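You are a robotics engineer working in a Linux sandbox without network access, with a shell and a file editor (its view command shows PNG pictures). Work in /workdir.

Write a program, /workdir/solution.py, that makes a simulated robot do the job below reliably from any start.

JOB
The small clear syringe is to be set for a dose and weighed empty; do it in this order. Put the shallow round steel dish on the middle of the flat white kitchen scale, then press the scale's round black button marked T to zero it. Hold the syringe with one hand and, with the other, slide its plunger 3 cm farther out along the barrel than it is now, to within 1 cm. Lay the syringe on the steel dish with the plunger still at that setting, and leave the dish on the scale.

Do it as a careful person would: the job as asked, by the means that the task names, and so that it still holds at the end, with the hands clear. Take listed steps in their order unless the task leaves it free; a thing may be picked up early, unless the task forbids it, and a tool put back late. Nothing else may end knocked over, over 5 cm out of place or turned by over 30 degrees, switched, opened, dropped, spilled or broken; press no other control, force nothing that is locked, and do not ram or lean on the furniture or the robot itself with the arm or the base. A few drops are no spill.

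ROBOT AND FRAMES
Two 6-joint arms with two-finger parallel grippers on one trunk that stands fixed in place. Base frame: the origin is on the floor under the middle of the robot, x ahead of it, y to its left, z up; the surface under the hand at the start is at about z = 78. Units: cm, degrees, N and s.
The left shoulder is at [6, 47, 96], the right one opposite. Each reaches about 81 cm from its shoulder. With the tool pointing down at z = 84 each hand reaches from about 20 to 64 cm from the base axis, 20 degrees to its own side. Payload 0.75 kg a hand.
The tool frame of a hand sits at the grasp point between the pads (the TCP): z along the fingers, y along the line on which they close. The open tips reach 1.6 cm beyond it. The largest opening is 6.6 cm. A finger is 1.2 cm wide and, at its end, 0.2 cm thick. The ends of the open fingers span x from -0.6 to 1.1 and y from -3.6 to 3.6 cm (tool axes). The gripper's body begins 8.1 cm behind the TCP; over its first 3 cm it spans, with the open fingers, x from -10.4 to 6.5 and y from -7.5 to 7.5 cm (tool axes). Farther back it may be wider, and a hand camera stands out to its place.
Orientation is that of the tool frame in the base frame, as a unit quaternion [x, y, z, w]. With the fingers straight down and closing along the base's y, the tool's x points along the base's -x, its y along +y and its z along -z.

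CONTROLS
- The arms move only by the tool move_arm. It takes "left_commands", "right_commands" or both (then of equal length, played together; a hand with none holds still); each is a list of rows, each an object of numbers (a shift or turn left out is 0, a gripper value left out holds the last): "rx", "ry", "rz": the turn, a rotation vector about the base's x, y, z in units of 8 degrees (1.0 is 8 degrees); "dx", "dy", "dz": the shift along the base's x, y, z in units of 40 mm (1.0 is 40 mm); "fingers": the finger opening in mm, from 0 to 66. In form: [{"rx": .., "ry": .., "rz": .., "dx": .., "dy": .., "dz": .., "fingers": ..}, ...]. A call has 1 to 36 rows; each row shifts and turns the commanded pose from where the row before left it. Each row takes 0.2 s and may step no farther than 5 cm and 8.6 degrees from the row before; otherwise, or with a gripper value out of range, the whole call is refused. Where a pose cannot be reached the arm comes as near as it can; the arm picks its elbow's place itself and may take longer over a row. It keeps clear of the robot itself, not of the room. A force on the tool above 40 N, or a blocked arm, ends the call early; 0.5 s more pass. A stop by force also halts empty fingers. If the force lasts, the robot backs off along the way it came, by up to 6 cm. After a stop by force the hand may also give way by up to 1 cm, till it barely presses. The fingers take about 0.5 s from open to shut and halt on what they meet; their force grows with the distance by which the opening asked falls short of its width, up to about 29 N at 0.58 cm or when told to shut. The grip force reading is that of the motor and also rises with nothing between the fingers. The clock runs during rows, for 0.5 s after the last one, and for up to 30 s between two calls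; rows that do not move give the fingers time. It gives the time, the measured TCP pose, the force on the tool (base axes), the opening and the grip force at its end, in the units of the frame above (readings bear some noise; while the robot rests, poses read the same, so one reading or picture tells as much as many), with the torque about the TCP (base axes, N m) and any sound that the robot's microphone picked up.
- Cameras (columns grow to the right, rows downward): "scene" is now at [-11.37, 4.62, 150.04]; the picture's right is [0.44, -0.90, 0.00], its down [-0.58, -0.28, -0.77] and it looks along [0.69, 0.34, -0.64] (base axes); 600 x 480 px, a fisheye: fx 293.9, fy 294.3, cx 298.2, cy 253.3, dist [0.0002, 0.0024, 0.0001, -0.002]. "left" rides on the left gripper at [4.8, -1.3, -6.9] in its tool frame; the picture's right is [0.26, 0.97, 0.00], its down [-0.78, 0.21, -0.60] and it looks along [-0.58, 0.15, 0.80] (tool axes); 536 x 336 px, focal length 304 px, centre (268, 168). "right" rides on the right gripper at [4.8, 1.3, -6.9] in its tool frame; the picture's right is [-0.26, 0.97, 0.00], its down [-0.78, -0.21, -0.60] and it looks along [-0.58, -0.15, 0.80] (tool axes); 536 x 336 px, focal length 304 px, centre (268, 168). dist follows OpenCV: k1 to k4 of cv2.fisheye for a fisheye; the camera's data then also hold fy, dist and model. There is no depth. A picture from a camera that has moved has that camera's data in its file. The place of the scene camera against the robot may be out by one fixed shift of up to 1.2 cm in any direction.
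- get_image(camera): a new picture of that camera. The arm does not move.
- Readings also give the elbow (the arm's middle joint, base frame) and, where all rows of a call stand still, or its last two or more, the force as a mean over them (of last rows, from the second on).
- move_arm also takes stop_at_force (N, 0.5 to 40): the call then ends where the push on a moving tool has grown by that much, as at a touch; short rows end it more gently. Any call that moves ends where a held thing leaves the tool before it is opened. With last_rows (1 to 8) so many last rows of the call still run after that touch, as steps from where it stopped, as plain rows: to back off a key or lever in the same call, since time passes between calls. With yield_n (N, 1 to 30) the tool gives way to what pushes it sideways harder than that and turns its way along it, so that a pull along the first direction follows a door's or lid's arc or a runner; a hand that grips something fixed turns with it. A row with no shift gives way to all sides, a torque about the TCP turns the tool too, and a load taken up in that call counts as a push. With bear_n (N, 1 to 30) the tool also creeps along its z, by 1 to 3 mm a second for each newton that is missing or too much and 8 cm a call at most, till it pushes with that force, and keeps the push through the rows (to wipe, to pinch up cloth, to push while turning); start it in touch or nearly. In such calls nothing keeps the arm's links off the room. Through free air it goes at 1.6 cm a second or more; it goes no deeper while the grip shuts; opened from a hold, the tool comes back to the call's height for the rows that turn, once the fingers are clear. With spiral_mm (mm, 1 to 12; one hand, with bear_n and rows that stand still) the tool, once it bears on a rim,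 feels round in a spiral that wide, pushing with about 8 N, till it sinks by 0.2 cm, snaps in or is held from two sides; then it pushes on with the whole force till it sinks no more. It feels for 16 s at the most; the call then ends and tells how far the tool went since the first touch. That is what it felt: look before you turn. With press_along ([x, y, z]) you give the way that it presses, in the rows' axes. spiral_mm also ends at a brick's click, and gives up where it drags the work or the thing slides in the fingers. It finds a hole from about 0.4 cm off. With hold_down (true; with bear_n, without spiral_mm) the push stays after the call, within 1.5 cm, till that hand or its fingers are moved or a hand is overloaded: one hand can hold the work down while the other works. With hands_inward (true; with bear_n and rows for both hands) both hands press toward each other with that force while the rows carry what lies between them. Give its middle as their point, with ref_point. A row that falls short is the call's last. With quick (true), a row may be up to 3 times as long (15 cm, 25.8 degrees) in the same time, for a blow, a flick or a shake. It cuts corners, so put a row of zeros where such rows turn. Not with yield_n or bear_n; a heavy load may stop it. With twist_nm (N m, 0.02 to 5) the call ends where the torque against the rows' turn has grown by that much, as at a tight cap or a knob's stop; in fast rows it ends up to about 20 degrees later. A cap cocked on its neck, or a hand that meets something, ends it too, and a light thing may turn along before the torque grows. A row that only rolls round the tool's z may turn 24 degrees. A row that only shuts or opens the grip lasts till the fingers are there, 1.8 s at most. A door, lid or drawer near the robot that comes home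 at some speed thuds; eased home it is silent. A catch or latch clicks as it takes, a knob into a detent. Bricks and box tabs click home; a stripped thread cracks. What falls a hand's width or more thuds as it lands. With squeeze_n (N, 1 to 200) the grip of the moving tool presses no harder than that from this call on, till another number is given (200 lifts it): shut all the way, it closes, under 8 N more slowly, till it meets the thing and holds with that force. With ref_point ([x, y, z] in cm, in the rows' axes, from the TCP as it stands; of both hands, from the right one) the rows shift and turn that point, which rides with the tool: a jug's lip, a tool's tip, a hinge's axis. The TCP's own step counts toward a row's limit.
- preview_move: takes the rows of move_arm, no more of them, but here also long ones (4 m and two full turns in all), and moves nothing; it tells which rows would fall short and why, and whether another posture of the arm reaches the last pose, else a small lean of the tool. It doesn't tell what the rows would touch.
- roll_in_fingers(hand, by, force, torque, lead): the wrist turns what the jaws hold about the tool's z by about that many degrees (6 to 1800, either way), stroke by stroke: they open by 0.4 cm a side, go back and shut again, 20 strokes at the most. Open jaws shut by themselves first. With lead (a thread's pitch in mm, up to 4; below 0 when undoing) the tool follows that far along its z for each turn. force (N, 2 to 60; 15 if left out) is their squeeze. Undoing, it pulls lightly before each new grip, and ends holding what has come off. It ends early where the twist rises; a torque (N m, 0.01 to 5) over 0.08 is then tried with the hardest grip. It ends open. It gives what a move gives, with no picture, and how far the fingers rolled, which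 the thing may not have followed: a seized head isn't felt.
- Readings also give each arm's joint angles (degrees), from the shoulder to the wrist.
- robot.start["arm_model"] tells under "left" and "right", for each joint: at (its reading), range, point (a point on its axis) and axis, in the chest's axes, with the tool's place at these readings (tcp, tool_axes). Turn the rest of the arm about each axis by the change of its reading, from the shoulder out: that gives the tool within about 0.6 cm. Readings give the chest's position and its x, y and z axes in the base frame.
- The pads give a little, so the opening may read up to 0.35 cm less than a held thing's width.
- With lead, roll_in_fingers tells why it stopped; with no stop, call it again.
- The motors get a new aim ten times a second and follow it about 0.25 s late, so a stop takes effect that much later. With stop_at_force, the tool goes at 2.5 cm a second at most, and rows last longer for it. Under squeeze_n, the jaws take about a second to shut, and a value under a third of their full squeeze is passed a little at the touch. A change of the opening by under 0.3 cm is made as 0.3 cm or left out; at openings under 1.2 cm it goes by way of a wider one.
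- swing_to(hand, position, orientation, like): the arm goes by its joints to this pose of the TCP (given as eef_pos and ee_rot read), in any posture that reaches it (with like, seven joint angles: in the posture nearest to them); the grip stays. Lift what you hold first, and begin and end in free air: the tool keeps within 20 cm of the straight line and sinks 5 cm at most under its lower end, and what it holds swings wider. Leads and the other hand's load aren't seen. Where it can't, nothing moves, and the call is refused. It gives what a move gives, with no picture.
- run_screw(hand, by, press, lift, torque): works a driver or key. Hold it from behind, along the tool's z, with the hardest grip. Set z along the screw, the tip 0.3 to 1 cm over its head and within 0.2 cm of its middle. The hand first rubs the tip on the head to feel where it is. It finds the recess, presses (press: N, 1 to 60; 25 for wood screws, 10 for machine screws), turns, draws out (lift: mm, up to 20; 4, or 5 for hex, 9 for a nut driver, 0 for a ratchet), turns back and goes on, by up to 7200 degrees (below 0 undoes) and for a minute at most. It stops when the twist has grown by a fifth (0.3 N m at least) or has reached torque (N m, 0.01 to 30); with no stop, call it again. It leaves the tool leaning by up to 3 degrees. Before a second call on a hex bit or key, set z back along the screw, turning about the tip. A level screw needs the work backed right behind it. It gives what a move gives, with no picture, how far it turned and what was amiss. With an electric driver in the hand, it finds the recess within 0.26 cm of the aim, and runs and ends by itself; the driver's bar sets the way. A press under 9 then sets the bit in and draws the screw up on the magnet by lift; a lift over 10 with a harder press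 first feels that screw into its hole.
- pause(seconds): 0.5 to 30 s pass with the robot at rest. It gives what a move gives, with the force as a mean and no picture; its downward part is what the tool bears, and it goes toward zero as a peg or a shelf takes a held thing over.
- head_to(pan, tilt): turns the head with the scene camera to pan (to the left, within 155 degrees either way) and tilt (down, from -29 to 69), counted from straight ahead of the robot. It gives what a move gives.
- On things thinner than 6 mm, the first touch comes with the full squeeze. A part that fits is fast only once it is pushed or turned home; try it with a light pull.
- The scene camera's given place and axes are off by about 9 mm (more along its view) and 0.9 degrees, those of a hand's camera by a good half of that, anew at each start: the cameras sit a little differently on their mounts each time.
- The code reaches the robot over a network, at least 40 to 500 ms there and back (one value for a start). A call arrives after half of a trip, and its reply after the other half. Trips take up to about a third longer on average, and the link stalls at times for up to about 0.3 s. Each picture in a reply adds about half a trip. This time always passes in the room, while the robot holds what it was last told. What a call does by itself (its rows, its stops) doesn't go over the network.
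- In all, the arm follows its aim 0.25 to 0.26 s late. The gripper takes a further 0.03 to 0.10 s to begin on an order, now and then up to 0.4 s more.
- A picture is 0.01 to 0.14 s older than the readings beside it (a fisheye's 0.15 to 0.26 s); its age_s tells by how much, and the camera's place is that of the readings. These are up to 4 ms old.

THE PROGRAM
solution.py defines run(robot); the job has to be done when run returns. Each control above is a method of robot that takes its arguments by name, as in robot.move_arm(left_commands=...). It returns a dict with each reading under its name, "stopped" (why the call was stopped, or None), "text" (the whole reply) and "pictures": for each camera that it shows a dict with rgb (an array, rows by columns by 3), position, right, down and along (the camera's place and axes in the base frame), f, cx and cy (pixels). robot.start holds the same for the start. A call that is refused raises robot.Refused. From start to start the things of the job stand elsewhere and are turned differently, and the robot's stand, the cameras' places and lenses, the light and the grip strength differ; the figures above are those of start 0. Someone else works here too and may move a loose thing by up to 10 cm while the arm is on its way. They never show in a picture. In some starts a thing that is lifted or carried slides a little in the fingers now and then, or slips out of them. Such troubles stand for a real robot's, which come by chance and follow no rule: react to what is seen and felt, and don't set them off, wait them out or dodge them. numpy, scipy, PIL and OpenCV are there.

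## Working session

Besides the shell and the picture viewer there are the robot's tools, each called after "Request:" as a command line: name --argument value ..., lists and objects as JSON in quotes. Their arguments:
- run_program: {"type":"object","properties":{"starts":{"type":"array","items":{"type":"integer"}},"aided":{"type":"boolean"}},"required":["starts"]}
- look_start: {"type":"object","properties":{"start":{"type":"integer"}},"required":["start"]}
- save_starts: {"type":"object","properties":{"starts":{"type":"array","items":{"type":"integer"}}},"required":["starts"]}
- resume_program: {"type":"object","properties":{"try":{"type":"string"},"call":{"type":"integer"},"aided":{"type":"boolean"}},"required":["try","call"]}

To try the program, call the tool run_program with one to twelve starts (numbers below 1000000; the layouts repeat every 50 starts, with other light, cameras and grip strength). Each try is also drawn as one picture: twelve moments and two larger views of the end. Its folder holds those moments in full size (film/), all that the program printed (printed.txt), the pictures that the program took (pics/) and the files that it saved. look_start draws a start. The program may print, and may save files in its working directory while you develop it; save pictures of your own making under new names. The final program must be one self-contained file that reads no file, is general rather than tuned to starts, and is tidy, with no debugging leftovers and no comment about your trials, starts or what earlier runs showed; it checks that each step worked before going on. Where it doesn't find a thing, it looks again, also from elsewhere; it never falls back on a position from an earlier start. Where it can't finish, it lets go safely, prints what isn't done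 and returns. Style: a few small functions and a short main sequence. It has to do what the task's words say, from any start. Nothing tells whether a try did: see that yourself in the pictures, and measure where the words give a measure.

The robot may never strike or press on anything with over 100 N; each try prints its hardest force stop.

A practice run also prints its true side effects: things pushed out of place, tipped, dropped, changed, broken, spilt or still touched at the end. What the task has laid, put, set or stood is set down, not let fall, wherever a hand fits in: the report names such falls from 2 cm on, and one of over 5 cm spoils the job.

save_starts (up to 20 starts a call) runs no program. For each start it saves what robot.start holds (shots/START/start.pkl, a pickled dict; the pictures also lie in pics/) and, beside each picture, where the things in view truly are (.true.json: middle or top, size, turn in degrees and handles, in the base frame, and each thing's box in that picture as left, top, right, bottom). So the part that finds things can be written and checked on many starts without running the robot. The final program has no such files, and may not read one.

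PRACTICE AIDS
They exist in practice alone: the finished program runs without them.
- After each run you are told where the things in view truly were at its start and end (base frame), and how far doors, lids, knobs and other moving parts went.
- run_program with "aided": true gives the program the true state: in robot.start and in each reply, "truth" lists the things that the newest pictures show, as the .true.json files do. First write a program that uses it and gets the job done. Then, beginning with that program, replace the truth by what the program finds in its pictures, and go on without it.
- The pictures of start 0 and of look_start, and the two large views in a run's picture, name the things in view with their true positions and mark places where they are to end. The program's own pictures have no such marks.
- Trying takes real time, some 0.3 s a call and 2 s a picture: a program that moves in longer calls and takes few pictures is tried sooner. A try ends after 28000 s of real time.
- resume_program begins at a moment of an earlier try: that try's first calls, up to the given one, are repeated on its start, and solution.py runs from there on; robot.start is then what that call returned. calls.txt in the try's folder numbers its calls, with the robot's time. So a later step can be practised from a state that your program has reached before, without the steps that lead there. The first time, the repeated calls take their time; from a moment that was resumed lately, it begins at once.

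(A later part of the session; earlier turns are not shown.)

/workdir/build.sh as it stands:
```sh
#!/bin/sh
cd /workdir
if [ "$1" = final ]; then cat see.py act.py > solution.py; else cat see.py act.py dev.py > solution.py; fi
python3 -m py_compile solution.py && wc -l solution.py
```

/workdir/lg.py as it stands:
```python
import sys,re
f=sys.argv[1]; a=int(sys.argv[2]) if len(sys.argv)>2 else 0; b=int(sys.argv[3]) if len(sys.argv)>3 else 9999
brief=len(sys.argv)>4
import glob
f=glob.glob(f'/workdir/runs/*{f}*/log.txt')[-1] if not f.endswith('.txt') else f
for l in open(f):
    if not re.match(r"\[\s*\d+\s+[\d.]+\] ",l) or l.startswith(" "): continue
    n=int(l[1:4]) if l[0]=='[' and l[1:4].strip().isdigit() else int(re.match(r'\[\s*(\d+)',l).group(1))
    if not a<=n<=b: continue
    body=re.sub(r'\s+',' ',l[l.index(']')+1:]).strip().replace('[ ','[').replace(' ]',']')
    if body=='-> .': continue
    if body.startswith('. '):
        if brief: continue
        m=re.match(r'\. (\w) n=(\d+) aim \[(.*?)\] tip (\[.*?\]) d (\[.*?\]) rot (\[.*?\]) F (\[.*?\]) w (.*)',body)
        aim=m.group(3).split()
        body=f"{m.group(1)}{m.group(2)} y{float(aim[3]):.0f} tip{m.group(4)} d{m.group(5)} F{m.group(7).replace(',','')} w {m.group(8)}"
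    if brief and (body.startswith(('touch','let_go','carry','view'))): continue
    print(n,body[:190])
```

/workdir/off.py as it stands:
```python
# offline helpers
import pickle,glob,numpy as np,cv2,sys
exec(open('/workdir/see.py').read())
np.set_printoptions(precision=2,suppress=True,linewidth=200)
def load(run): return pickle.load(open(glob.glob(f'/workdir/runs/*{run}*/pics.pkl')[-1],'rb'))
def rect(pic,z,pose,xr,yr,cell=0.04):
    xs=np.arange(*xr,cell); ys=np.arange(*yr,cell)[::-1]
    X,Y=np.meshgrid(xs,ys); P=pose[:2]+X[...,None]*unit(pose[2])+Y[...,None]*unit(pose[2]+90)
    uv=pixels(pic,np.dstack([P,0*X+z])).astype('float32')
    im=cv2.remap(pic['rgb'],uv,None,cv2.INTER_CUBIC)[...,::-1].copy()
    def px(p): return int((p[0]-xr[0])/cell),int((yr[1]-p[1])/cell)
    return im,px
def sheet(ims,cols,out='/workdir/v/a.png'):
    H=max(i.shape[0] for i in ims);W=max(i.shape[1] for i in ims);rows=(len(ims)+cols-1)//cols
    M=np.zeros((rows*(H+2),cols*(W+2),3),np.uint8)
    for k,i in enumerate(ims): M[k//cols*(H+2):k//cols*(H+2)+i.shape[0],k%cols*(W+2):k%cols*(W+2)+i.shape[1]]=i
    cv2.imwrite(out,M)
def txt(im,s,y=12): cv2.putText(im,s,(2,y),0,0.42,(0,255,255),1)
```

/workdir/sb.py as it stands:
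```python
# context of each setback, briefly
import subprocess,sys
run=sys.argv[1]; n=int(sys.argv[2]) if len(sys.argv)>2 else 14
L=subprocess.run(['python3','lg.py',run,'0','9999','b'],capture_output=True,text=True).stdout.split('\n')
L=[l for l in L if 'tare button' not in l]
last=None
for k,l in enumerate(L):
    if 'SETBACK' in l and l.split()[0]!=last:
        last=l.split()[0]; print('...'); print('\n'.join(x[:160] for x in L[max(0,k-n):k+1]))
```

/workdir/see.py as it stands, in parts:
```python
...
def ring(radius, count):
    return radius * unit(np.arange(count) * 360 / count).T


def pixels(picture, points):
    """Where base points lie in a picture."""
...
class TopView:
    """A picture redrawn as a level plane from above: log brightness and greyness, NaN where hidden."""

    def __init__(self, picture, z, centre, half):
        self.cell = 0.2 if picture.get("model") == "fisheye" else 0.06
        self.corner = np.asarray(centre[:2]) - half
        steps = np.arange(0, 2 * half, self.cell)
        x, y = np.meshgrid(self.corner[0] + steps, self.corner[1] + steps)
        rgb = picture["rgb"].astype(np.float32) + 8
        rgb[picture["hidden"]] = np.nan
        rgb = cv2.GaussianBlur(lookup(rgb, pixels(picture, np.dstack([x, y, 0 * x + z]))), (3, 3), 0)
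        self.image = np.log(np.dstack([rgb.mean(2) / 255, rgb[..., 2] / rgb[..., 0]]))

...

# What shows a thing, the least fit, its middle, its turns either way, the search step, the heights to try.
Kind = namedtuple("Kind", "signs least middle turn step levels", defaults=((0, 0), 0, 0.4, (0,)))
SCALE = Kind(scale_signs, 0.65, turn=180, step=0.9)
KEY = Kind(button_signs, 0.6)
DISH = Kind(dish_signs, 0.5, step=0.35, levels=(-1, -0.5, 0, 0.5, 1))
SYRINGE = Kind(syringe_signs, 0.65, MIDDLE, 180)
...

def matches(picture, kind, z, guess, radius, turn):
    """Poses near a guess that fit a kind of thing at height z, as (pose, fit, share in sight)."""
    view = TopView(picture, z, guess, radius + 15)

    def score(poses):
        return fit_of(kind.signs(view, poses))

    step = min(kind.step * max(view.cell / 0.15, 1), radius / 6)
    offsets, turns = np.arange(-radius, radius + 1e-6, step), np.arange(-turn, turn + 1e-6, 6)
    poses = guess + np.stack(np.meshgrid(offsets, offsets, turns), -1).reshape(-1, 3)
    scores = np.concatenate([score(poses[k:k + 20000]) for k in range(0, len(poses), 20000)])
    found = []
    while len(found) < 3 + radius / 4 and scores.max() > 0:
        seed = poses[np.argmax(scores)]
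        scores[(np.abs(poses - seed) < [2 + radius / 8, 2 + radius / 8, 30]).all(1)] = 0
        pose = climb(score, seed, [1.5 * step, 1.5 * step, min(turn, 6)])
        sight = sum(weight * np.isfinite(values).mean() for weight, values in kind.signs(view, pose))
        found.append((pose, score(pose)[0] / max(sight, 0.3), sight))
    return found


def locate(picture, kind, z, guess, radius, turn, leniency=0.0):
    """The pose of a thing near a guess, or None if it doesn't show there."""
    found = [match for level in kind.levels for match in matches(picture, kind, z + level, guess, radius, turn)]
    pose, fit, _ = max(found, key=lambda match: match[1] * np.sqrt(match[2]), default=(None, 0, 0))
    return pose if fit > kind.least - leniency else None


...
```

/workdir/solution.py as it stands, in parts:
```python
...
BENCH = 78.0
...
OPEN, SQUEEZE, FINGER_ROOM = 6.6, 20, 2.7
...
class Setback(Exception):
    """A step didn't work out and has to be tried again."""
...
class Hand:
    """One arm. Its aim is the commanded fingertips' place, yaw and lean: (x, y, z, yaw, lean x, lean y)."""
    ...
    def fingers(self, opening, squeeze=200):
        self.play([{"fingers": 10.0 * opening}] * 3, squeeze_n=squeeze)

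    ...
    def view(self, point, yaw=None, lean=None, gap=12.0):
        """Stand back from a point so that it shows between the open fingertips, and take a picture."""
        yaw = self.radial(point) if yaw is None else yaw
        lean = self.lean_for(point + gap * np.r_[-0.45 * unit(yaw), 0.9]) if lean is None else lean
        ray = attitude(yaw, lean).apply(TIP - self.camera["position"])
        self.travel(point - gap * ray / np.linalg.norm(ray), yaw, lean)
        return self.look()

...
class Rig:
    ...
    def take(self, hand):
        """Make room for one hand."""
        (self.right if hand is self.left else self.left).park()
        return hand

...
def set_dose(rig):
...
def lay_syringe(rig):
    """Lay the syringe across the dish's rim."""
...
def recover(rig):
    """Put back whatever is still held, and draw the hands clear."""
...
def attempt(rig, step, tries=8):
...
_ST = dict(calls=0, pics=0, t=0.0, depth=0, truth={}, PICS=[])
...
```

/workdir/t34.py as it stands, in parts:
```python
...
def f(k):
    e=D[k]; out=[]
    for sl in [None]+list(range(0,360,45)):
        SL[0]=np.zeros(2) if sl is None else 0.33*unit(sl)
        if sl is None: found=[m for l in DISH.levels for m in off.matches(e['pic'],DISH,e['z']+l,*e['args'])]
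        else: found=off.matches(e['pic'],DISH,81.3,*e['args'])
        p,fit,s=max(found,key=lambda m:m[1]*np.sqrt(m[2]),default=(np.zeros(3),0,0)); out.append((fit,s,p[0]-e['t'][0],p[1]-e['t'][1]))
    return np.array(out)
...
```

```bash
cd /workdir; sed -i "s/\*e\['args'\])/*e['args'][:3])/g" t34.py; time OMP_NUM_THREADS=1 python3 t34.py
```

```text
tilt
start77 88 r 8 flat [ 0.44  0.97  0.58 -0.26] tilt 90 [ 0.52  0.96  0.83 -0.79]
start77 94 r 8 flat [ 0.5   1.    0.66 -0.2 ] tilt 90 [ 0.51  1.    0.65 -0.43]
start77 118 r 2 flat [ 0.66  0.55  1.19 -0.12] tilt 180 [ 0.66  0.51 -0.21 -0.52]
start103 169 r 8 flat [ 0.7   1.    0.91 -0.69] tilt 45 [ 0.77  1.   -0.31 -0.14]
start103 173 r 2 flat [0.68 0.5  1.53 0.21] tilt 45 [ 0.75  0.42 -0.32  0.09]
start103 327 r 8 flat [ 0.53  1.    0.07 -0.57] tilt 90 [ 0.61  1.    0.09 -0.45]
start103 331 r 2 flat [ 0.74  0.52  1.25 -0.27] tilt 135 [ 0.74  0.46 -0.15 -0.5 ]
start110 174 r 8 flat [ 0.49  1.    0.64 -1.33] tilt 90 [0.58 1.   0.23 0.05]
start110 217 r 8 flat [ 0.5   1.    0.77 -1.22] tilt 90 [ 0.61  1.    0.34 -0.2 ]
start110 233 r 8 flat [ 0.5   0.86  0.58 -1.46] tilt 90 [ 0.57  0.88  0.2  -0.25]
start110 235 r 8 flat [ 0.49  1.    0.79 -1.26] tilt 90 [ 0.55  1.   -0.24  0.18]
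start110 292 r 2 flat [ 0.65  0.51  0.26 -0.47] tilt 180 [ 0.65  0.44 -0.59 -0.74]
start110 494 r 8 flat [ 0.46  1.    0.37 -0.33] tilt 180 [ 0.43  0.98 -0.28  3.84]
start110 535 r 8 flat [ 0.48  1.    0.5  -0.37] tilt 90 [ 0.62  1.    0.52 -0.62]
start110 878 r 8 flat [ 0.44  1.    0.54 -0.34] tilt 90 [ 0.62  1.    0.45 -0.65]
start127 94 r 8 flat [0.63 1.   0.61 0.42] tilt 90 [0.64 1.   0.21 0.2 ]
start127 98 r 2 flat [0.79 0.5  1.   0.34] tilt 90 [ 0.83  0.42 -0.2  -0.15]
start127 161 r 8 flat [ 0.64  1.    1.85 -0.09] tilt 45 [0.68 1.   0.1  0.21]
start127 165 r 2 flat [0.67 0.49 1.77 0.52] tilt 45 [ 0.81  0.43  0.01 -0.  ]
start127 243 r 8 flat [0.69 1.   0.76 0.39] tilt 90 [0.76 1.   0.16 0.37]
start127 247 r 2 flat [0.84 0.53 1.27 0.69] tilt 90 [ 0.88  0.43 -0.34 -0.34]
start127 311 r 8 flat [0.63 1.   0.86 0.15] tilt 90 [0.71 1.   0.21 0.03]
start127 500 r 8 flat [ 0.5   1.    0.7  -0.07] tilt 90 [0.67 1.   0.53 0.  ]
flat
start103 72 r 2 flat [0.93 0.44 0.59 0.49] tilt 135 [0.9  0.45 0.19 0.44]
start127 431 r 2 flat [0.95 0.48 0.08 0.3 ] tilt 45 [ 0.93  0.44 -0.21  0.14]
none
start110 183 r 8 flat [  0.43   1.    -8.55 -24.35] tilt 45 [  0.48   0.94  -8.51 -24.27]
start110 260 r 8 flat [ 0.42  0.83 12.03 20.32] tilt 180 [ 0.46  0.8  12.11 20.33]
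83 [23, 35, 25]
real	0m51.212s
user	1m38.024s
sys	0m0.387s
```

```bash
cd /workdir; python3 - <<'E'
s=open('see.py').read()
s=s.replace('''    """A picture redrawn as a level plane from above: log brightness and greyness, NaN where hidden."""

    def __init__(self, picture, z, centre, half):''','''    """A picture redrawn as a plane seen from above: log brightness and greyness, NaN where hidden."""

    def __init__(self, picture, z, centre, half, slope=(0, 0)):''')
s=s.replace('''        rgb = picture["rgb"].astype(np.float32) + 8
''','''        plane = np.dstack([x, y, z + slope[0] * (x - centre[0]) + slope[1] * (y - centre[1])])
        rgb = picture["rgb"].astype(np.float32) + 8
''')
s=s.replace("pixels(picture, np.dstack([x, y, 0 * x + z]))), (3, 3), 0)","pixels(picture, plane)), (3, 3), 0)")
s=s.replace('''# What shows a thing, the least fit, its middle, its turns either way, the search step, the heights to try.
Kind = namedtuple("Kind", "signs least middle turn step levels", defaults=((0, 0), 0, 0.4, (0,)))''','''# What shows a thing, the least fit, its middle, its turns either way, the search step, the planes to try.
Kind = namedtuple("Kind", "signs least middle turn step planes", defaults=((0, 0), 0, 0.4, [(0, (0, 0))]))
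LEVEL = [(rise, (0, 0)) for rise in (-1, -0.5, 0, 0.5, 1)]
LEANING = [(1, slope) for slope in ring(0.33, 8)]''')
s=s.replace("levels=(-1, -0.5, 0, 0.5, 1))","planes=LEVEL + LEANING)")
s=s.replace("def matches(picture, kind, z, guess, radius, turn):","def matches(picture, kind, z, guess, radius, turn, slope=(0, 0)):")
s=s.replace("view = TopView(picture, z, guess, radius + 15)","view = TopView(picture, z, guess, radius + 15, slope)")
s=s.replace("    found = [match for level in kind.levels for match in matches(picture, kind, z + level, guess, radius, turn)]",
"    found = [match for rise, slope in kind.planes\n             for match in matches(picture, kind, z + rise, guess, radius, turn, slope)]")
open('see.py','w').write(s)
E
cat > t35.py <<'E'
# all dish looks of earlier runs: old (level) against new (level + leaning)
from off import *
import re,random
from multiprocessing import Pool
D=[]
for d in sorted(glob.glob('runs/01[2-9]*')):
    cnt={}
    if not glob.glob(d+'/pics.pkl'): continue
    for e in pickle.load(open(d+'/pics.pkl','rb')):
        if e['signs']!='dish_signs' or e['args'][1] not in (8,2) or 'screw dish' not in e['truth']: continue
        t=np.array(e['truth']['screw dish']['centre']); dist=np.linalg.norm(t[:2]-e['args'][0][:2])
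        cl='tilt' if dist<4 and 79.6<t[2]<80.7 else 'flat' if dist<4 else 'none' if dist>8 else None
        key=(cl,e['args'][1],e['z'],tuple(np.round(e['args'][0][:2]/3))); cnt[key]=cnt.get(key,0)+1
        if cl and cnt[key]==1: D.append(dict(e,run=d[5:],cl=cl,t=t))
def f(k):
    e=D[k]; out=[]; found=[]
    for pl in (LEVEL,LEANING):
        found+=[m for r,sl in pl for m in matches(e['pic'],DISH,e['z']+r,*e['args'][:3],sl)]
        p,fit,s=max(found,key=lambda m:m[1]*np.sqrt(m[2]),default=(np.zeros(3),0,0)); out.append((fit,s,p[0]-e['t'][0],p[1]-e['t'][1]))
    return np.array(out)
if __name__=='__main__':
    R=Pool(2).map(f,range(len(D)))
    for e,r in zip(D,R):
        err=np.linalg.norm(r[:,2:],axis=1)
        if e['cl']!='tilt' and (r[1,0]>0.45 and (abs(err[0]-err[1])>0.25 or err[1]>3)): print(e['cl'],e['run'],e['call'],'r',e['args'][1],r[0],r[1])
    print(len(D),[sum(e['cl']==c for e in D) for c in ('tilt','flat','none')])
E
time OMP_NUM_THREADS=1 python3 t35.py
```

```text
none 012_start28 32 r 2 [ 0.38  0.42 11.68  1.37] [ 0.47  0.4  11.14  0.92]
none 018_start77 104 r 8 [ 0.34  1.   10.56  7.05] [ 0.52  0.48  1.23 -1.61]
211 [7, 200, 4]
real	2m5.356s
user	3m44.346s
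sys	0m12.655s
```

```bash
cd /workdir; ./build.sh; cat edge.py >> solution.py
```

```text
1011 solution.py
```

Request:
run_program --starts '[110,139]' --aided true

```text
start 110: the program ran to its end; ended at 821 s after 555 calls; force stops 0; side effects: none; picture: runs/021_start110/film.png
truly, at the start (base frame, cm): screw dish middle [30.4, -15.0, 79.2], turned -93.0 degrees; kitchen scale pan top [45.0, 5.2, 79.8], turned 180.0 degrees; kitchen scale tare button middle [39.5, 15.6, 79.9], slid to -0.0 (shut 0.0, open 0.2); syringe middle [51.6, -20.6, 78.8], turned 109.0 degrees; syringe plunger middle [50.5, -17.4, 78.9], slid to 1.0 (shut 0.0, open 5.4); kitchen scale middle [45.0, 7.0, 78.9], turned 180.0 degrees; casing screw middle [60.7, 23.7, 78.2], turned -20.0 degrees; espresso cup middle [63.0, 0.0, 80.8], turned -160.0 degrees; casing screw middle [63.6, 21.9, 78.2], turned -125.0 degrees; pliers middle [60.2, 34.2, 78.8], turned 158.0 degrees; casing screw middle [67.1, 24.2, 78.2], turned -80.0 degrees; espresso cup middle [71.0, 5.0, 80.8], turned -90.0 degrees; striped mug middle [58.6, -45.9, 82.5], turned -149.0 degrees; torch switch middle [66.3, -16.5, 81.6], slid to -0.0 (shut 0.0, open 0.6); blue screwdriver middle [68.7, -30.6, 78.7], turned -172.0 degrees; pocket torch middle [67.2, -16.1, 79.7], turned 20.0 degrees
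truly, at the end (base frame, cm): screw dish middle [44.5, 6.1, 81.0], turned -26.0 degrees; kitchen scale pan top [44.9, 5.3, 79.8], turned -179.0 degrees; syringe middle [51.6, -20.6, 78.8], turned 109.0 degrees; syringe plunger middle [50.5, -17.4, 78.9], slid to 1.0 (shut 0.0, open 5.4); striped mug middle [58.6, -45.9, 82.5], turned -149.0 degrees; drip grid middle [45.9, -64.9, 81.3], turned 180.0 degrees; kitchen scale middle [44.9, 7.1, 78.9], turned -179.0 degrees; pliers middle [60.2, 34.2, 78.8], turned 158.0 degrees; casing screw middle [60.7, 23.7, 78.2], turned -20.0 degrees; blue screwdriver middle [68.7, -30.6, 78.7], turned -172.0 degrees; flat screwdriver middle [63.0, 44.5, 79.5], turned -163.0 degrees; flat brush middle [65.8, -37.7, 78.4], turned -170.0 degrees; casing screw middle [63.6, 21.9, 78.2], turned -125.0 degrees
truly, parts that move: kitchen scale tare button slides from 0 (shut) to 2 (open) mm: -0 at the start, -0 to -0 on the way, -0 at the end; syringe plunger slides from 0 (shut) to 54 (open) mm: 10 at the start, 10 to 10 on the way, 10 at the end; torch switch slides from 0 (shut) to 6 (open) mm: -0 at the start, -0 to -0 on the way, -0 at the end; drip tray slides from 0 (shut) to 230 (open) mm: 115 at the start, 115 to 115 on the way, 115 at the end
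edge 0 call 96 ang -138 gap 3.2 dish [32.1, -4.1, 79.2] ok True calls 45 scale [45.0, 7.0, 78.9] -180.0
edge 1 call 166 ang -120 gap 2.7 dish [37.0, -6.5, 80.2] ok True calls 88 scale [45.0, 7.0, 78.9] -180.0
edge 2 call 281 ang -112 gap 2.9 dish [39.4, -8.8, 79.2] ok True calls 42 scale [44.9, 7.1, 78.9] -179.0
edge 3 call 353 ang -125 gap 2.4 dish [35.4, -5.9, 80.1] ok True calls 53 scale [44.9, 7.1, 78.9] -179.0
edge 4 call 435 ang -112 gap 1.5 dish [40.1, -7.1, 80.1] ok True calls 47 scale [44.9, 7.1, 78.9] -179.0
edge 5 call 507 ang -126 gap 2.7 dish [33.6, -6.8, 79.2] ok True calls 47 scale [44.9, 7.1, 78.9] -179.0
Done.
calls 555 pics 58 time 821.0

start 139: the program ran to its end; ended at 716 s after 540 calls; force stops 0; side effects: none; picture: runs/021_start139/film.png
truly, at the start (base frame, cm): screw dish middle [34.0, -10.1, 79.2], turned -61.0 degrees; kitchen scale pan top [50.0, 10.2, 79.8], turned 180.0 degrees; kitchen scale tare button middle [44.5, 20.6, 79.9], slid to -0.0 (shut 0.0, open 0.2); syringe middle [48.7, -16.7, 78.8], turned -101.0 degrees; syringe plunger middle [48.0, -20.1, 78.9], slid to 1.0 (shut 0.0, open 5.4); kitchen scale middle [50.0, 12.0, 78.9], turned 180.0 degrees; espresso cup middle [68.0, 5.0, 80.8], turned -160.0 degrees; striped mug middle [63.6, -40.9, 82.5], turned -149.0 degrees; casing screw middle [65.7, 28.7, 78.2], turned -20.0 degrees; torch switch middle [71.3, -11.5, 81.6], slid to -0.0 (shut 0.0, open 0.6); blue screwdriver middle [73.7, -25.6, 78.7], turned -172.0 degrees; casing screw middle [68.6, 26.9, 78.2], turned -125.0 degrees; pocket torch middle [72.2, -11.2, 79.7], turned 20.0 degrees
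truly, at the end (base frame, cm): screw dish middle [49.1, 10.3, 81.0], turned -77.0 degrees; kitchen scale pan top [50.0, 10.2, 79.8], turned 180.0 degrees; syringe plunger middle [48.0, -20.1, 78.9], slid to 1.0 (shut 0.0, open 5.4); cup size dial middle [61.8, -52.5, 105.6], turned to 0.0 degrees (shut 0.0, open 120.0); kitchen scale middle [50.0, 12.0, 78.9], turned 180.0 degrees; drip grid middle [51.0, -59.9, 81.3], turned 180.0 degrees; striped mug middle [63.6, -40.9, 82.5], turned -149.0 degrees; casing screw middle [65.7, 28.7, 78.2], turned -20.0 degrees; pliers middle [65.2, 39.2, 78.8], turned 158.0 degrees
truly, parts that move: kitchen scale tare button slides from 0 (shut) to 2 (open) mm: -0 at the start, -0 to -0 on the way, -0 at the end; syringe plunger slides from 0 (shut) to 54 (open) mm: 10 at the start, 10 to 10 on the way, 10 at the end; torch switch slides from 0 (shut) to 6 (open) mm: -0 at the start, -0 to -0 on the way, -0 at the end; cup size dial turns from 0 (shut) to 120 (open) degrees: 0 at the start, 0 to 0 on the way, 0 at the end
Setback: the left hand didn't close on the thing
edge 0 call 102 ang -109 gap -0.2 dish [46.2, -0.7, 80.4] ok True calls 83 scale [50.0, 12.0, 78.9] 180.0
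prep a thing is no longer where it was seen
edge 1 call 191 ang -93 gap 3.6 dish [50.3, 13.2, 81.0] ok True calls 50 scale [50.0, 12.0, 78.9] 180.0
edge 2 call 267 ang -88 gap 2.8 dish [49.6, -1.9, 80.1] ok True calls 49 scale [50.0, 12.0, 78.9] 180.0
edge 3 call 342 ang -132 gap 3.5 dish [37.6, -1.9, 79.2] ok True calls 47 scale [50.0, 12.0, 78.9] 180.0
edge 4 call 415 ang -125 gap 2.6 dish [40.8, -4.4, 79.2] ok True calls 48 scale [50.0, 12.0, 78.9] 180.0
edge 5 call 489 ang -109 gap 0.3 dish [45.7, -1.0, 80.3] ok True calls 50 scale [50.0, 12.0, 78.9] 180.0
Done.
calls 540 pics 65 time 715.7
```

```bash
cd /workdir; cat > sdrop.py <<'E'

# ---- development only: drop the syringe on its way to the dish again and again
_carry = Hand.carry
_F = [None]
def _carry2(s, place, yaw, lean, level):
    if sys._getframe(1).f_code.co_name != 'lay_syringe' or _F[0] is None: return _carry(s, place, yaw, lean, level)
    f, _F[0] = _F[0], None
    mid = s.aim + f * (np.r_[place[:2], 0, yaw, lean] - s.aim)
    _carry(s, mid[:2], mid[3], mid[4:], level)
    s.fingers(s.opening + 1.2); s.fingers(0, SQUEEZE)
    raise Setback('test drop')
Hand.carry = _carry2
_weigh = weigh_syringe
def weigh_syringe(rig):
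    rng = np.random.default_rng(int(abs(rig.robot.start['left_eef_pos'][0]) * 100))
    for k in range(4):
        f = _F[0] = rng.uniform(*FR)
        for _ in range(5):
            try: set_dose(rig); lay_syringe(rig)
            except Setback as e:
                recover(rig)
                if 'test' in str(e): break
                print('prep', e)
        rig.take(rig.left).view(np.r_[rig.syringe[:2], BENCH + 2], gap=20); T = _ST['truth']; c0 = _ST['calls']
        a = f"drop {k} call {c0} f {f:.2f} syr {T['syringe']['centre']} {T['syringe']['yaw']} pl {T['syringe plunger']['centre']} dish {T['screw dish']['centre']}"
        ok = attempt(rig, _weigh)
        print(a, 'ok', ok, 'calls', _ST['calls'] - c0, 'now', T['syringe']['centre'], round(np.linalg.norm(np.subtract(T['syringe']['centre'], T['syringe plunger']['centre'])) - 2.4, 2))
        if not ok: break
E
./build.sh; (echo "FR=(0.55,1.0)"; cat sdrop.py) >> solution.py
```

```text
1011 solution.py
```

Request:
run_program --starts '[105,116,133]' --aided true

```text
start 105: the program ran to its end; ended at 777 s after 559 calls; force stops 0; side effects: none; picture: runs/022_start105/film.png
truly, at the start (base frame, cm): screw dish middle [39.6, -5.4, 79.2], turned -178.0 degrees; kitchen scale pan top [45.0, 10.2, 79.8], turned 180.0 degrees; kitchen scale tare button middle [39.5, 20.6, 79.9], slid to -0.0 (shut 0.0, open 0.2); syringe middle [51.8, -17.8, 78.8], turned -139.0 degrees; syringe plunger middle [49.3, -20.0, 78.9], slid to 1.0 (shut 0.0, open 5.4); kitchen scale middle [45.0, 12.0, 78.9], turned 180.0 degrees; cup size dial middle [56.8, -52.5, 105.6], turned to 0.0 degrees (shut 0.0, open 120.0); striped mug middle [58.6, -40.9, 82.5], turned -149.0 degrees; espresso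 cup middle [63.0, 5.0, 80.8], turned -160.0 degrees; blue screwdriver middle [68.7, -25.6, 78.7], turned -172.0 degrees; flat brush middle [65.8, -32.7, 78.4], turned -170.0 degrees; pocket torch middle [67.2, -11.1, 79.7], turned 20.0 degrees; casing screw middle [60.7, 28.7, 78.2], turned -20.0 degrees; drip grid middle [46.0, -59.9, 81.3], turned 180.0 degrees; casing screw middle [63.6, 26.9, 78.2], turned -125.0 degrees; espresso cup middle [71.0, 10.0, 80.8], turned -90.0 degrees
truly, at the end (base frame, cm): screw dish middle [45.7, 11.3, 81.0], turned -159.0 degrees; kitchen scale pan top [45.0, 10.2, 79.8], turned 180.0 degrees; syringe middle [47.0, 12.4, 82.9], turned -112.0 degrees; syringe plunger middle [44.6, 6.3, 82.6], slid to 4.12 (shut 0.0, open 5.4); cup size dial middle [56.8, -52.5, 105.6], turned to 0.0 degrees (shut 0.0, open 120.0); kitchen scale middle [45.0, 12.0, 78.9], turned 180.0 degrees; drip grid middle [46.0, -59.9, 81.3], turned 180.0 degrees; striped mug middle [58.6, -40.9, 82.5], turned -149.0 degrees; casing screw middle [60.7, 28.7, 78.2], turned -20.0 degrees; pliers middle [60.2, 39.2, 78.8], turned 158.0 degrees; casing screw middle [63.6, 26.9, 78.2], turned -125.0 degrees; drip tray middle [55.2, -61.3, 80.5], slid to 11.5 (shut 0.0, open 23.0); flat brush middle [65.8, -32.7, 78.4], turned -170.0 degrees; aroma dial middle [56.7, -68.5, 105.3], turned to 0.0 degrees (shut 0.0, open 120.0); blue screwdriver middle [68.7, -25.6, 78.7], turned -172.0 degrees; flat screwdriver middle [63.0, 49.5, 79.5], turned -163.0 degrees
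truly, parts that move: kitchen scale tare button slides from 0 (shut) to 2 (open) mm: -0 at the start, -0 to 2 on the way, -0 at the end; syringe plunger slides from 0 (shut) to 54 (open) mm: 10 at the start, 9.2 to 41.2 on the way, 41.2 at the end; cup size dial turns from 0 (shut) to 120 (open) degrees: 0 at the start, 0 to 0 on the way, 0 at the end; torch switch slides from 0 (shut) to 6 (open) mm: -0 at the start, -0 to -0 on the way, -0 at the end; drip tray slides from 0 (shut) to 230 (open) mm: 115 at the start, 115 to 115 on the way, 115 at the end; aroma dial turns from 0 (shut) to 120 (open) degrees: 0 at the start, 0 to 0 on the way, 0 at the end; coffee spout slides from 0 (shut) to 12 (open) mm: 0 at the start, 0 to 0 on the way, 0 at the end
drop 0 call 238 f 0.99 syr [45.7, 12.7, 82.9] -85.0 pl [46.3, 6.2, 82.6] dish [45.7, 11.3, 81.0] ok True calls 12 now [45.7, 12.7, 82.9] 4.13
prep the left hand didn't get to its place
prep the left hand didn't get to its place
prep the left hand didn't get to its place
prep the right hand didn't close on the thing
prep a thing is no longer where it was seen
Setback: a thing is no longer where it was seen
Setback: a thing is no longer where it was seen
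Setback: a thing is no longer where it was seen
Setback: a thing is no longer where it was seen
Setback: a thing is no longer where it was seen
Setback: a thing is no longer where it was seen
Setback: a thing is no longer where it was seen
Setback: a thing is no longer where it was seen
drop 1 call 368 f 0.91 syr [47.0, 12.4, 82.9] -112.0 pl [44.6, 6.3, 82.6] dish [45.7, 11.3, 81.0] ok False calls 190 now [47.0, 12.4, 82.9] 4.16
Done.
calls 559 pics 126 time 777.0

start 116: the program ran to its end; ended at 1064 s after 837 calls; force stops 0; side effects: none; picture: runs/022_start116/film.png
truly, at the start (base frame, cm): screw dish middle [30.1, -1.2, 79.2], turned -170.0 degrees; kitchen scale pan top [40.0, 15.2, 79.8], turned 180.0 degrees; kitchen scale tare button middle [34.5, 25.6, 79.9], slid to -0.0 (shut 0.0, open 0.2); syringe middle [45.2, -11.6, 78.8], turned -95.0 degrees; syringe plunger middle [44.9, -15.0, 78.9], slid to 1.0 (shut 0.0, open 5.4); kitchen scale middle [40.0, 17.0, 78.9], turned 180.0 degrees; espresso cup middle [58.0, 10.0, 80.8], turned -160.0 degrees; casing screw middle [55.7, 33.7, 78.2], turned -20.0 degrees; striped mug middle [53.6, -35.9, 82.5], turned -149.0 degrees; casing screw middle [58.6, 31.9, 78.2], turned -125.0 degrees; blue screwdriver middle [63.7, -20.6, 78.7], turned -172.0 degrees; espresso cup middle [66.0, 15.0, 80.8], turned -90.0 degrees; torch switch middle [61.3, -6.5, 81.6], slid to -0.0 (shut 0.0, open 0.6); flat brush middle [60.8, -27.7, 78.4], turned -170.0 degrees; pocket torch middle [62.2, -6.1, 79.7], turned 20.0 degrees; casing screw middle [62.1, 34.2, 78.2], turned -80.0 degrees
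truly, at the end (base frame, cm): screw dish middle [42.2, 18.3, 81.0], turned -144.0 degrees; kitchen scale pan top [42.9, 17.7, 79.8], turned -172.0 degrees; syringe middle [40.9, 20.0, 82.9], turned -91.0 degrees; syringe plunger middle [40.8, 13.7, 82.6], slid to 3.91 (shut 0.0, open 5.4); cup size dial middle [51.8, -47.5, 105.6], turned to 0.0 degrees (shut 0.0, open 120.0); kitchen scale middle [42.6, 19.5, 78.9], turned -172.0 degrees; drip grid middle [41.0, -54.9, 81.3], turned 180.0 degrees; striped mug middle [53.6, -35.9, 82.5], turned -149.0 degrees; pliers middle [55.2, 44.2, 78.8], turned 158.0 degrees; drip tray middle [50.2, -56.2, 80.5], slid to 11.5 (shut 0.0, open 23.0); grounds box middle [54.0, -57.4, 83.3], turned 180.0 degrees; hex key middle [50.5, 61.5, 78.2], turned -65.0 degrees; flat brush middle [60.8, -27.7, 78.4], turned -170.0 degrees; blue screwdriver middle [63.7, -20.6, 78.7], turned -172.0 degrees; flat screwdriver middle [58.0, 54.5, 79.5], turned -163.0 degrees; espresso cup middle [58.0, 10.0, 80.8], turned -160.0 degrees
truly, parts that move: kitchen scale tare button slides from 0 (shut) to 2 (open) mm: -0 at the start, -0 to 2 on the way, -0 at the end; syringe plunger slides from 0 (shut) to 54 (open) mm: 10 at the start, 8.9 to 39.7 on the way, 39.1 at the end; torch switch slides from 0 (shut) to 6 (open) mm: -0 at the start, -0 to -0 on the way, -0 at the end; drip tray slides from 0 (shut) to 230 (open) mm: 115 at the start, 115 to 115 on the way, 115 at the end; aroma dial turns from 0 (shut) to 120 (open) degrees: 0 at the start, 0 to 0 on the way, 0 at the end; cup size dial turns from 0 (shut) to 120 (open) degrees: 0 at the start, 0 to 0 on the way, 0 at the end
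Setback: the left hand didn't get to its place
drop 0 call 238 f 0.78 syr [35.2, 10.3, 80.6] -53.0 pl [39.0, 5.2, 80.7] dish [40.2, 15.8, 81.0] ok True calls 178 now [42.5, 19.4, 82.9] 3.91
drop 1 call 539 f 0.62 syr [36.7, 14.2, 80.6] -90.0 pl [36.8, 7.9, 80.7] dish [42.6, 18.1, 81.0] ok True calls 115 now [42.2, 19.7, 82.9] 3.92
prep a thing is no longer where it was seen
prep a thing is no longer where it was seen
prep a thing is no longer where it was seen
prep a thing is no longer where it was seen
prep a thing is no longer where it was seen
drop 2 call 716 f 0.93 syr [42.2, 19.7, 82.9] -94.0 pl [41.8, 13.4, 82.6] dish [42.2, 18.3, 81.0] ok True calls 14 now [42.2, 19.7, 82.9] 3.92
prep a thing is no longer where it was seen
prep a thing is no longer where it was seen
prep a thing is no longer where it was seen
prep the left hand didn't close on the thing
prep the left hand was stopped: stopped in row 2 (left hand): the held thing left the tool; the commanded pose is now the measured one
drop 3 call 822 f 0.93 syr [40.9, 20.0, 82.9] -91.0 pl [40.8, 13.7, 82.6] dish [42.2, 18.3, 81.0] ok True calls 14 now [40.9, 20.0, 82.9] 3.91
Done.
calls 837 pics 147 time 1063.9

start 133: the program ran to its end; ended at 1446 s after 947 calls; force stops 0; side effects: none; picture: runs/022_start133/film.png
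truly, at the start (base frame, cm): screw dish middle [30.6, -7.9, 79.2], turned -97.0 degrees; kitchen scale pan top [45.0, 15.2, 79.8], turned 180.0 degrees; kitchen scale tare button middle [39.5, 25.6, 79.9], slid to -0.0 (shut 0.0, open 0.2); syringe middle [51.5, -14.9, 78.8], turned 175.0 degrees; syringe plunger middle [48.1, -14.6, 78.9], slid to 1.0 (shut 0.0, open 5.4); kitchen scale middle [45.0, 17.0, 78.9], turned 180.0 degrees; striped mug middle [58.6, -35.9, 82.5], turned -149.0 degrees; cup size dial middle [56.8, -47.5, 105.6], turned to 0.0 degrees (shut 0.0, open 120.0); blue screwdriver middle [68.7, -20.6, 78.7], turned -172.0 degrees; flat brush middle [65.8, -27.7, 78.4], turned -170.0 degrees; pocket torch middle [67.2, -6.1, 79.7], turned 20.0 degrees; drip grid middle [46.0, -54.9, 81.3], turned 180.0 degrees; coffee spout middle [54.2, -55.6, 92.6], slid to 0.0 (shut 0.0, open 1.2); coffee key middle [56.5, -55.6, 105.3], slid to -0.0 (shut 0.0, open 0.2); espresso cup middle [63.0, 10.0, 80.8], turned -160.0 degrees; rinse key middle [56.6, -58.4, 105.3], slid to -0.0 (shut 0.0, open 0.2)
truly, at the end (base frame, cm): screw dish middle [45.0, 15.9, 81.0], turned -70.0 degrees; kitchen scale pan top [45.0, 15.2, 79.8], turned 180.0 degrees; kitchen scale tare button middle [39.5, 25.6, 79.9], slid to -0.0 (shut 0.0, open 0.2); syringe middle [45.0, 18.0, 82.9], turned -64.0 degrees; syringe plunger middle [47.9, 12.0, 82.6], slid to 4.27 (shut 0.0, open 5.4); cup size dial middle [56.8, -47.5, 105.6], turned to 0.0 degrees (shut 0.0, open 120.0); kitchen scale middle [45.0, 17.0, 78.9], turned 180.0 degrees; drip grid middle [46.0, -54.9, 81.3], turned 180.0 degrees; coffee spout middle [54.2, -55.6, 92.6], slid to 0.0 (shut 0.0, open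 1.2); striped mug middle [58.6, -35.9, 82.5], turned -149.0 degrees; casing screw middle [60.7, 33.7, 78.2], turned -20.0 degrees; drip tray middle [55.2, -56.3, 80.5], slid to 11.5 (shut 0.0, open 23.0); pliers middle [60.2, 44.2, 78.8], turned 158.0 degrees; casing screw middle [63.6, 31.9, 78.2], turned -125.0 degrees; grounds box middle [59.0, -57.4, 83.3], turned 180.0 degrees; hex key middle [55.5, 61.5, 78.2], turned -65.0 degrees
truly, parts that move: kitchen scale tare button slides from 0 (shut) to 2 (open) mm: -0 at the start, -0 to 2 on the way, -0 at the end; syringe plunger slides from 0 (shut) to 54 (open) mm: 10 at the start, 9.9 to 42.7 on the way, 42.7 at the end; cup size dial turns from 0 (shut) to 120 (open) degrees: 0 at the start, 0 to 0 on the way, 0 at the end; coffee spout slides from 0 (shut) to 12 (open) mm: 0 at the start, 0 to 0 on the way, 0 at the end; coffee key slides from 0 (shut) to 2 (open) mm: -0 at the start, -0 to -0 on the way, -0 at the end; rinse key slides from 0 (shut) to 2 (open) mm: -0 at the start, -0 to -0 on the way, -0 at the end; torch switch slides from 0 (shut) to 6 (open) mm: -0 at the start, -0 to -0 on the way, -0 at the end; drip tray slides from 0 (shut) to 230 (open) mm: 115 at the start, 115 to 115 on the way, 115 at the end
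drop 0 call 235 f 0.83 syr [37.9, 12.9, 81.1] -70.0 pl [40.1, 6.9, 81.8] dish [44.5, 15.0, 81.0] ok True calls 110 now [44.4, 17.4, 82.9] 4.11
Setback: the left hand didn't get to its place
drop 1 call 430 f 0.62 syr [38.6, 12.3, 80.6] -90.0 pl [38.6, 5.9, 80.7] dish [44.5, 15.7, 81.0] ok True calls 225 now [44.5, 17.8, 82.9] 4.21
prep the left hand didn't close on the thing
prep the left hand didn't close on the thing
prep the left hand didn't close on the thing
drop 2 call 816 f 0.88 syr [45.0, 18.0, 82.9] -64.0 pl [47.9, 12.0, 82.6] dish [45.0, 15.9, 81.0] ok True calls 12 now [45.0, 18.0, 82.9] 4.27
prep the left hand didn't get to its place
prep the left hand didn't get to its place
prep the left hand didn't get to its place
prep the left hand didn't get to its place
prep the left hand didn't get to its place
drop 3 call 934 f 0.65 syr [45.0, 18.0, 82.9] -64.0 pl [47.9, 12.0, 82.6] dish [45.0, 15.9, 81.0] ok True calls 12 now [45.0, 18.0, 82.9] 4.27
Done.
calls 947 pics 147 time 1445.5
```

```bash
cd /workdir; python3 lg.py 022_start116 238 290 | grep -v 'tare button' | cut -c1-170 | uniq | awk '/move_syringe/{p=1} p' | head -50; echo ....; python3 sb.py 022_start133 0 | head -4;  python3 lg.py 022_start105 368 394 b | grep -v 'tare button' | cut -c1-170 | uniq | head -60
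```

```text
252 move_syringe . left [26. -2. -90.] [0. -0.]
252 grip_syringe . left (7.70, 0) -54.04 [0. -0.]
253 l13 y-54 tip[40.85 2.91 88.44] d[-0.08 0.34 0.44] F[-15.6 19.9 -3.2] w 6.55 0.0
254 l2 y-54 tip[40.93 2.78 85.12] d[0.01 0.21 0.82] F[1.7 -1.4 4.8] w 6.55 0.1
255 l3 y-54 tip[40.93 2.76 84.95] d[0. 0.19 0.65] F[-1.2 0.9 4.9] w 3.84 0.0
255 confirm left [36.4 8.8 -54.04] syringe_signs 80.65
256 locate syringe_signs z=80.65 r=2 [([36.24, 8.76, -53.43], 0.95, 0.36, 0.0)] 0.0s
256 -> [36.24 8.76 -53.43]
256 truth screw dish [40.2, 15.8, 81.0] -151.0
256 truth syringe [35.2, 10.3, 80.6] -53.0
256 truth syringe plunger [39.0, 5.2, 80.7] None
256 grip left [36.24 8.76 -53.43] [40.83 2.57] 79.80 (0.35, 2.10)
256 touch left [40.83 2.57 79.83]
257 l2 y-54 tip[40.92 2.54 83.93] d[0.09 0.16 0.83] F[1.8 -1.7 5.5] w 3.84 0.1
258 l2 y-54 tip[40.81 2.59 82.71] d[0.07 0.17 0.81] F[2.2 -2.9 4.9] w 3.84 0.1
259 l2 y-54 tip[40.86 2.5 81.51] d[0.1 0.1 0.81] F[1.6 -2.7 4.7] w 3.84 0.2
260 l1 y-54 tip[40.8 2.57 81.1] d[0.07 0.1 0.77] F[3.6 -2.6 6.1] w 3.84 0.0
261 l2 y-54 tip[40.79 2.61 80.86] d[0.06 0.14 0.78] F[1.6 -2.2 4.3] w 3.84 0.0
262 l2 y-54 tip[40.75 2.65 80.58] d[0.01 0.2 0.75] F[2.2 -3.5 4.8] w 3.84 0.0
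263 l2 y-54 tip[40.69 2.71 80.14] d[-0.08 0.29 0.57] F[-8.2 10.0 3.4] w 3.84 0.0
264 l2 y-54 tip[40.67 2.76 79.82] d[-0.15 0.4 0.5] F[-13.5 18.3 2.6] w 3.84 0.0
265 l2 y-54 tip[40.76 2.61 79.62] d[-0.13 0.33 0.55] F[-15.5 19.5 1.6] w 3.84 0.0
266 l2 y-54 tip[40.75 2.62 79.35] d[-0.16 0.34 0.53] F[-14.5 19.3 2.3] w 3.84 0.0
267 l2 y-54 tip[40.77 2.59 79.17] d[-0.17 0.33 0.6] F[-9.7 12.2 3.8] w 3.84 0.0
268 l2 y-54 tip[40.77 2.6 78.94] d[-0.19 0.35 0.62] F[-11.1 14.3 3.4] w 3.84 0.1
269 l2 y-54 tip[40.87 2.46 78.83] d[-0.12 0.22 0.76] F[-1.6 2.2 5.0] w 3.84 0.1
270 l2 y-54 tip[40.83 2.48 78.53] d[-0.14 0.2 0.71] F[-8.2 9.7 3.4] w 3.84 0.0
271 l2 y-54 tip[40.89 2.43 78.42] d[-0.07 0.12 0.85] F[1.5 -2.1 4.8] w 3.84 0.0
272 l2 y-54 tip[40.86 2.48 78.16] d[-0.08 0.1 0.84] F[2.4 -4.6 4.7] w 3.84 0.0
273 l2 y-54 tip[40.87 2.5 78.06] d[-0.05 0.09 0.99] F[3.5 -5.3 7.4] w 3.84 0.0
274 l2 y-54 tip[40.88 2.49 78.05] d[-0.04 0.08 1.22] F[10.5 -13.5 11.8] w 3.84 0.0
275 l3 y-54 tip[40.83 2.54 78.07] d[-0.09 0.13 0.12] F[4.2 -5.8 1.6] w 3.84 0.1
275 -> 78.05
276 l3 y-54 tip[40.79 2.8 78.01] d[-0.13 0.39 0.06] F[13.5 -17.5 4.2] w 1.07 18.4
276 -> -0.01
276 carry left [26. -9.7] -90.00 [0. -0.] 81.29
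277 l4 y-54 tip[40.41 3.22 79.14] d[-0.52 0.8 -2.08] F[0.6 -1.1 -8.8] w 1.07 18.3
278 l3 y-54 tip[40.46 3.17 81.26] d[-0.47 0.75 -2.11] F[0.3 -1.3 -8.7] w 1.07 17.9
279 l13 y-90 tip[25.3 -7.12 83.76] d[0.1 0.32 0.39] F[-9.2 27.5 -1.2] w 1.11 19.2
279 touch left [26. -9.7 77.99]
280 l2 y-90 tip[25.18 -7.3 82.81] d[0.07 0.45 0.64] F[-5.4 16.6 2.4] w 1.09 18.2
281 l2 y-90 tip[25.22 -7.54 81.71] d[0.09 0.34 0.74] F[-4.2 10.6 3.6] w 1.09 18.9
282 l2 y-90 tip[25.32 -7.76 80.61] d[0.13 0.21 0.83] F[1.6 -2.1 6.3] w 1.09 18.4
283 l2 y-90 tip[25.32 -7.81 79.54] d[0.11 0.21 0.96] F[1.6 -4.3 4.9] w 1.09 18.2
284 l1 y-90 tip[25.34 -7.84 79.31] d[0.11 0.18 0.98] F[1.3 -3.4 5.0] w 1.09 18.7
285 l1 y-90 tip[25.29 -7.71 78.84] d[0.03 0.38 0.53] F[-9.5 26.7 2.1] w 1.09 18.5
286 l1 y-90 tip[25.29 -7.73 78.83] d[0.02 0.37 0.52] F[-8.9 27.6 2.1] w 1.09 18.2
287 l1 y-90 tip[25.3 -7.74 78.84] d[0.01 0.35 0.53] F[-10.1 26.4 0.7] w 1.09 18.8
287 SETBACK the left hand didn't get to its place
287 recover .
....
...
230 SETBACK test drop
...
425 SETBACK test drop
368 lies_on_dish .
368 find_scale .
370 locate scale_signs z=79.80 r=8 [([45.63, 11.81, 89.7], 0.96, 0.89, 0.0), ([41.54, 10.35, 65.17], 0.65, 0.79, 0.0)] 0.2s
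370 locate scale_signs z=79.80 r=1 [([45.63, 11.8, 89.56], 0.96, 0.89, 0.0)] 0.0s
370 truth kitchen scale [45.0, 12.0, 78.9] 180.0
370 shows_zero .
374 -> False
374 find_dish .
376 locate dish_signs z=82.15 r=8 [([45.79, 11.32, 0.0], 0.82, 1.0, 0.5), ([43.99, 12.3, 0.0], 0.57, 1.0, 1.0)] 1.4s
376 locate dish_signs z=82.15 r=1 [([45.78, 11.32, 0.0], 0.82, 1.0, 0.5)] 0.5s
376 -> left
376 truth screw dish [45.7, 11.3, 81.0] -159.0
376 -> False
376 set_dose .
376 stage_syringe .
376 find_syringe .
379 locate syringe_signs z=78.85 r=8 [([37.39, -30.75, 0.73], 0.66, 1.0, 0.0), ([46.53, -30.68, -180.28], 0.62, 1.0, 0.0)] 0.5s
379 locate syringe_signs z=78.85 r=1 [([37.39, -30.74, 0.68], 0.66, 1.0, 0.0)] 0.0s
379 -> right
379 truth syringe [47.0, 12.4, 82.9] -112.0
379 truth syringe plunger [44.6, 6.3, 82.6] None
379 bare_spot . . cost .
383 locate scale_signs z=79.80 r=5 [([44.6, 13.83, 90.23], 0.9, 1.0, 0.0), ([44.16, 10.64, 89.61], 0.47, 1.0, 0.0)] 0.1s
383 -> [32. -5.]
383 move_syringe . right [32. -5. -90.] [0. 0.]
383 grip_syringe . right (1.50, 0) 0.68 [0. 0.]
386 confirm right [37.39 -30.74 0.68] syringe_signs 78.85
387 locate syringe_signs z=78.85 r=2 NONE [([39.11, -30.46, -3.2], 0.63, 1.0, 0.0)] 0.1s
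387 SETBACK a thing is no longer where it was seen
387 recover .
389 lies_on_dish .
389 find_scale .
392 locate scale_signs z=79.80 r=8 [([45.65, 11.78, 90.53], 0.96, 0.9, 0.0), ([45.64, 16.51, -91.06], 0.62, 0.88, 0.0)] 0.2s
392 locate scale_signs z=79.80 r=1 [([45.67, 11.78, 90.67], 0.96, 0.9, 0.0)] 0.0s
392 truth kitchen scale [45.0, 12.0, 78.9] 180.0
392 shows_zero .
```

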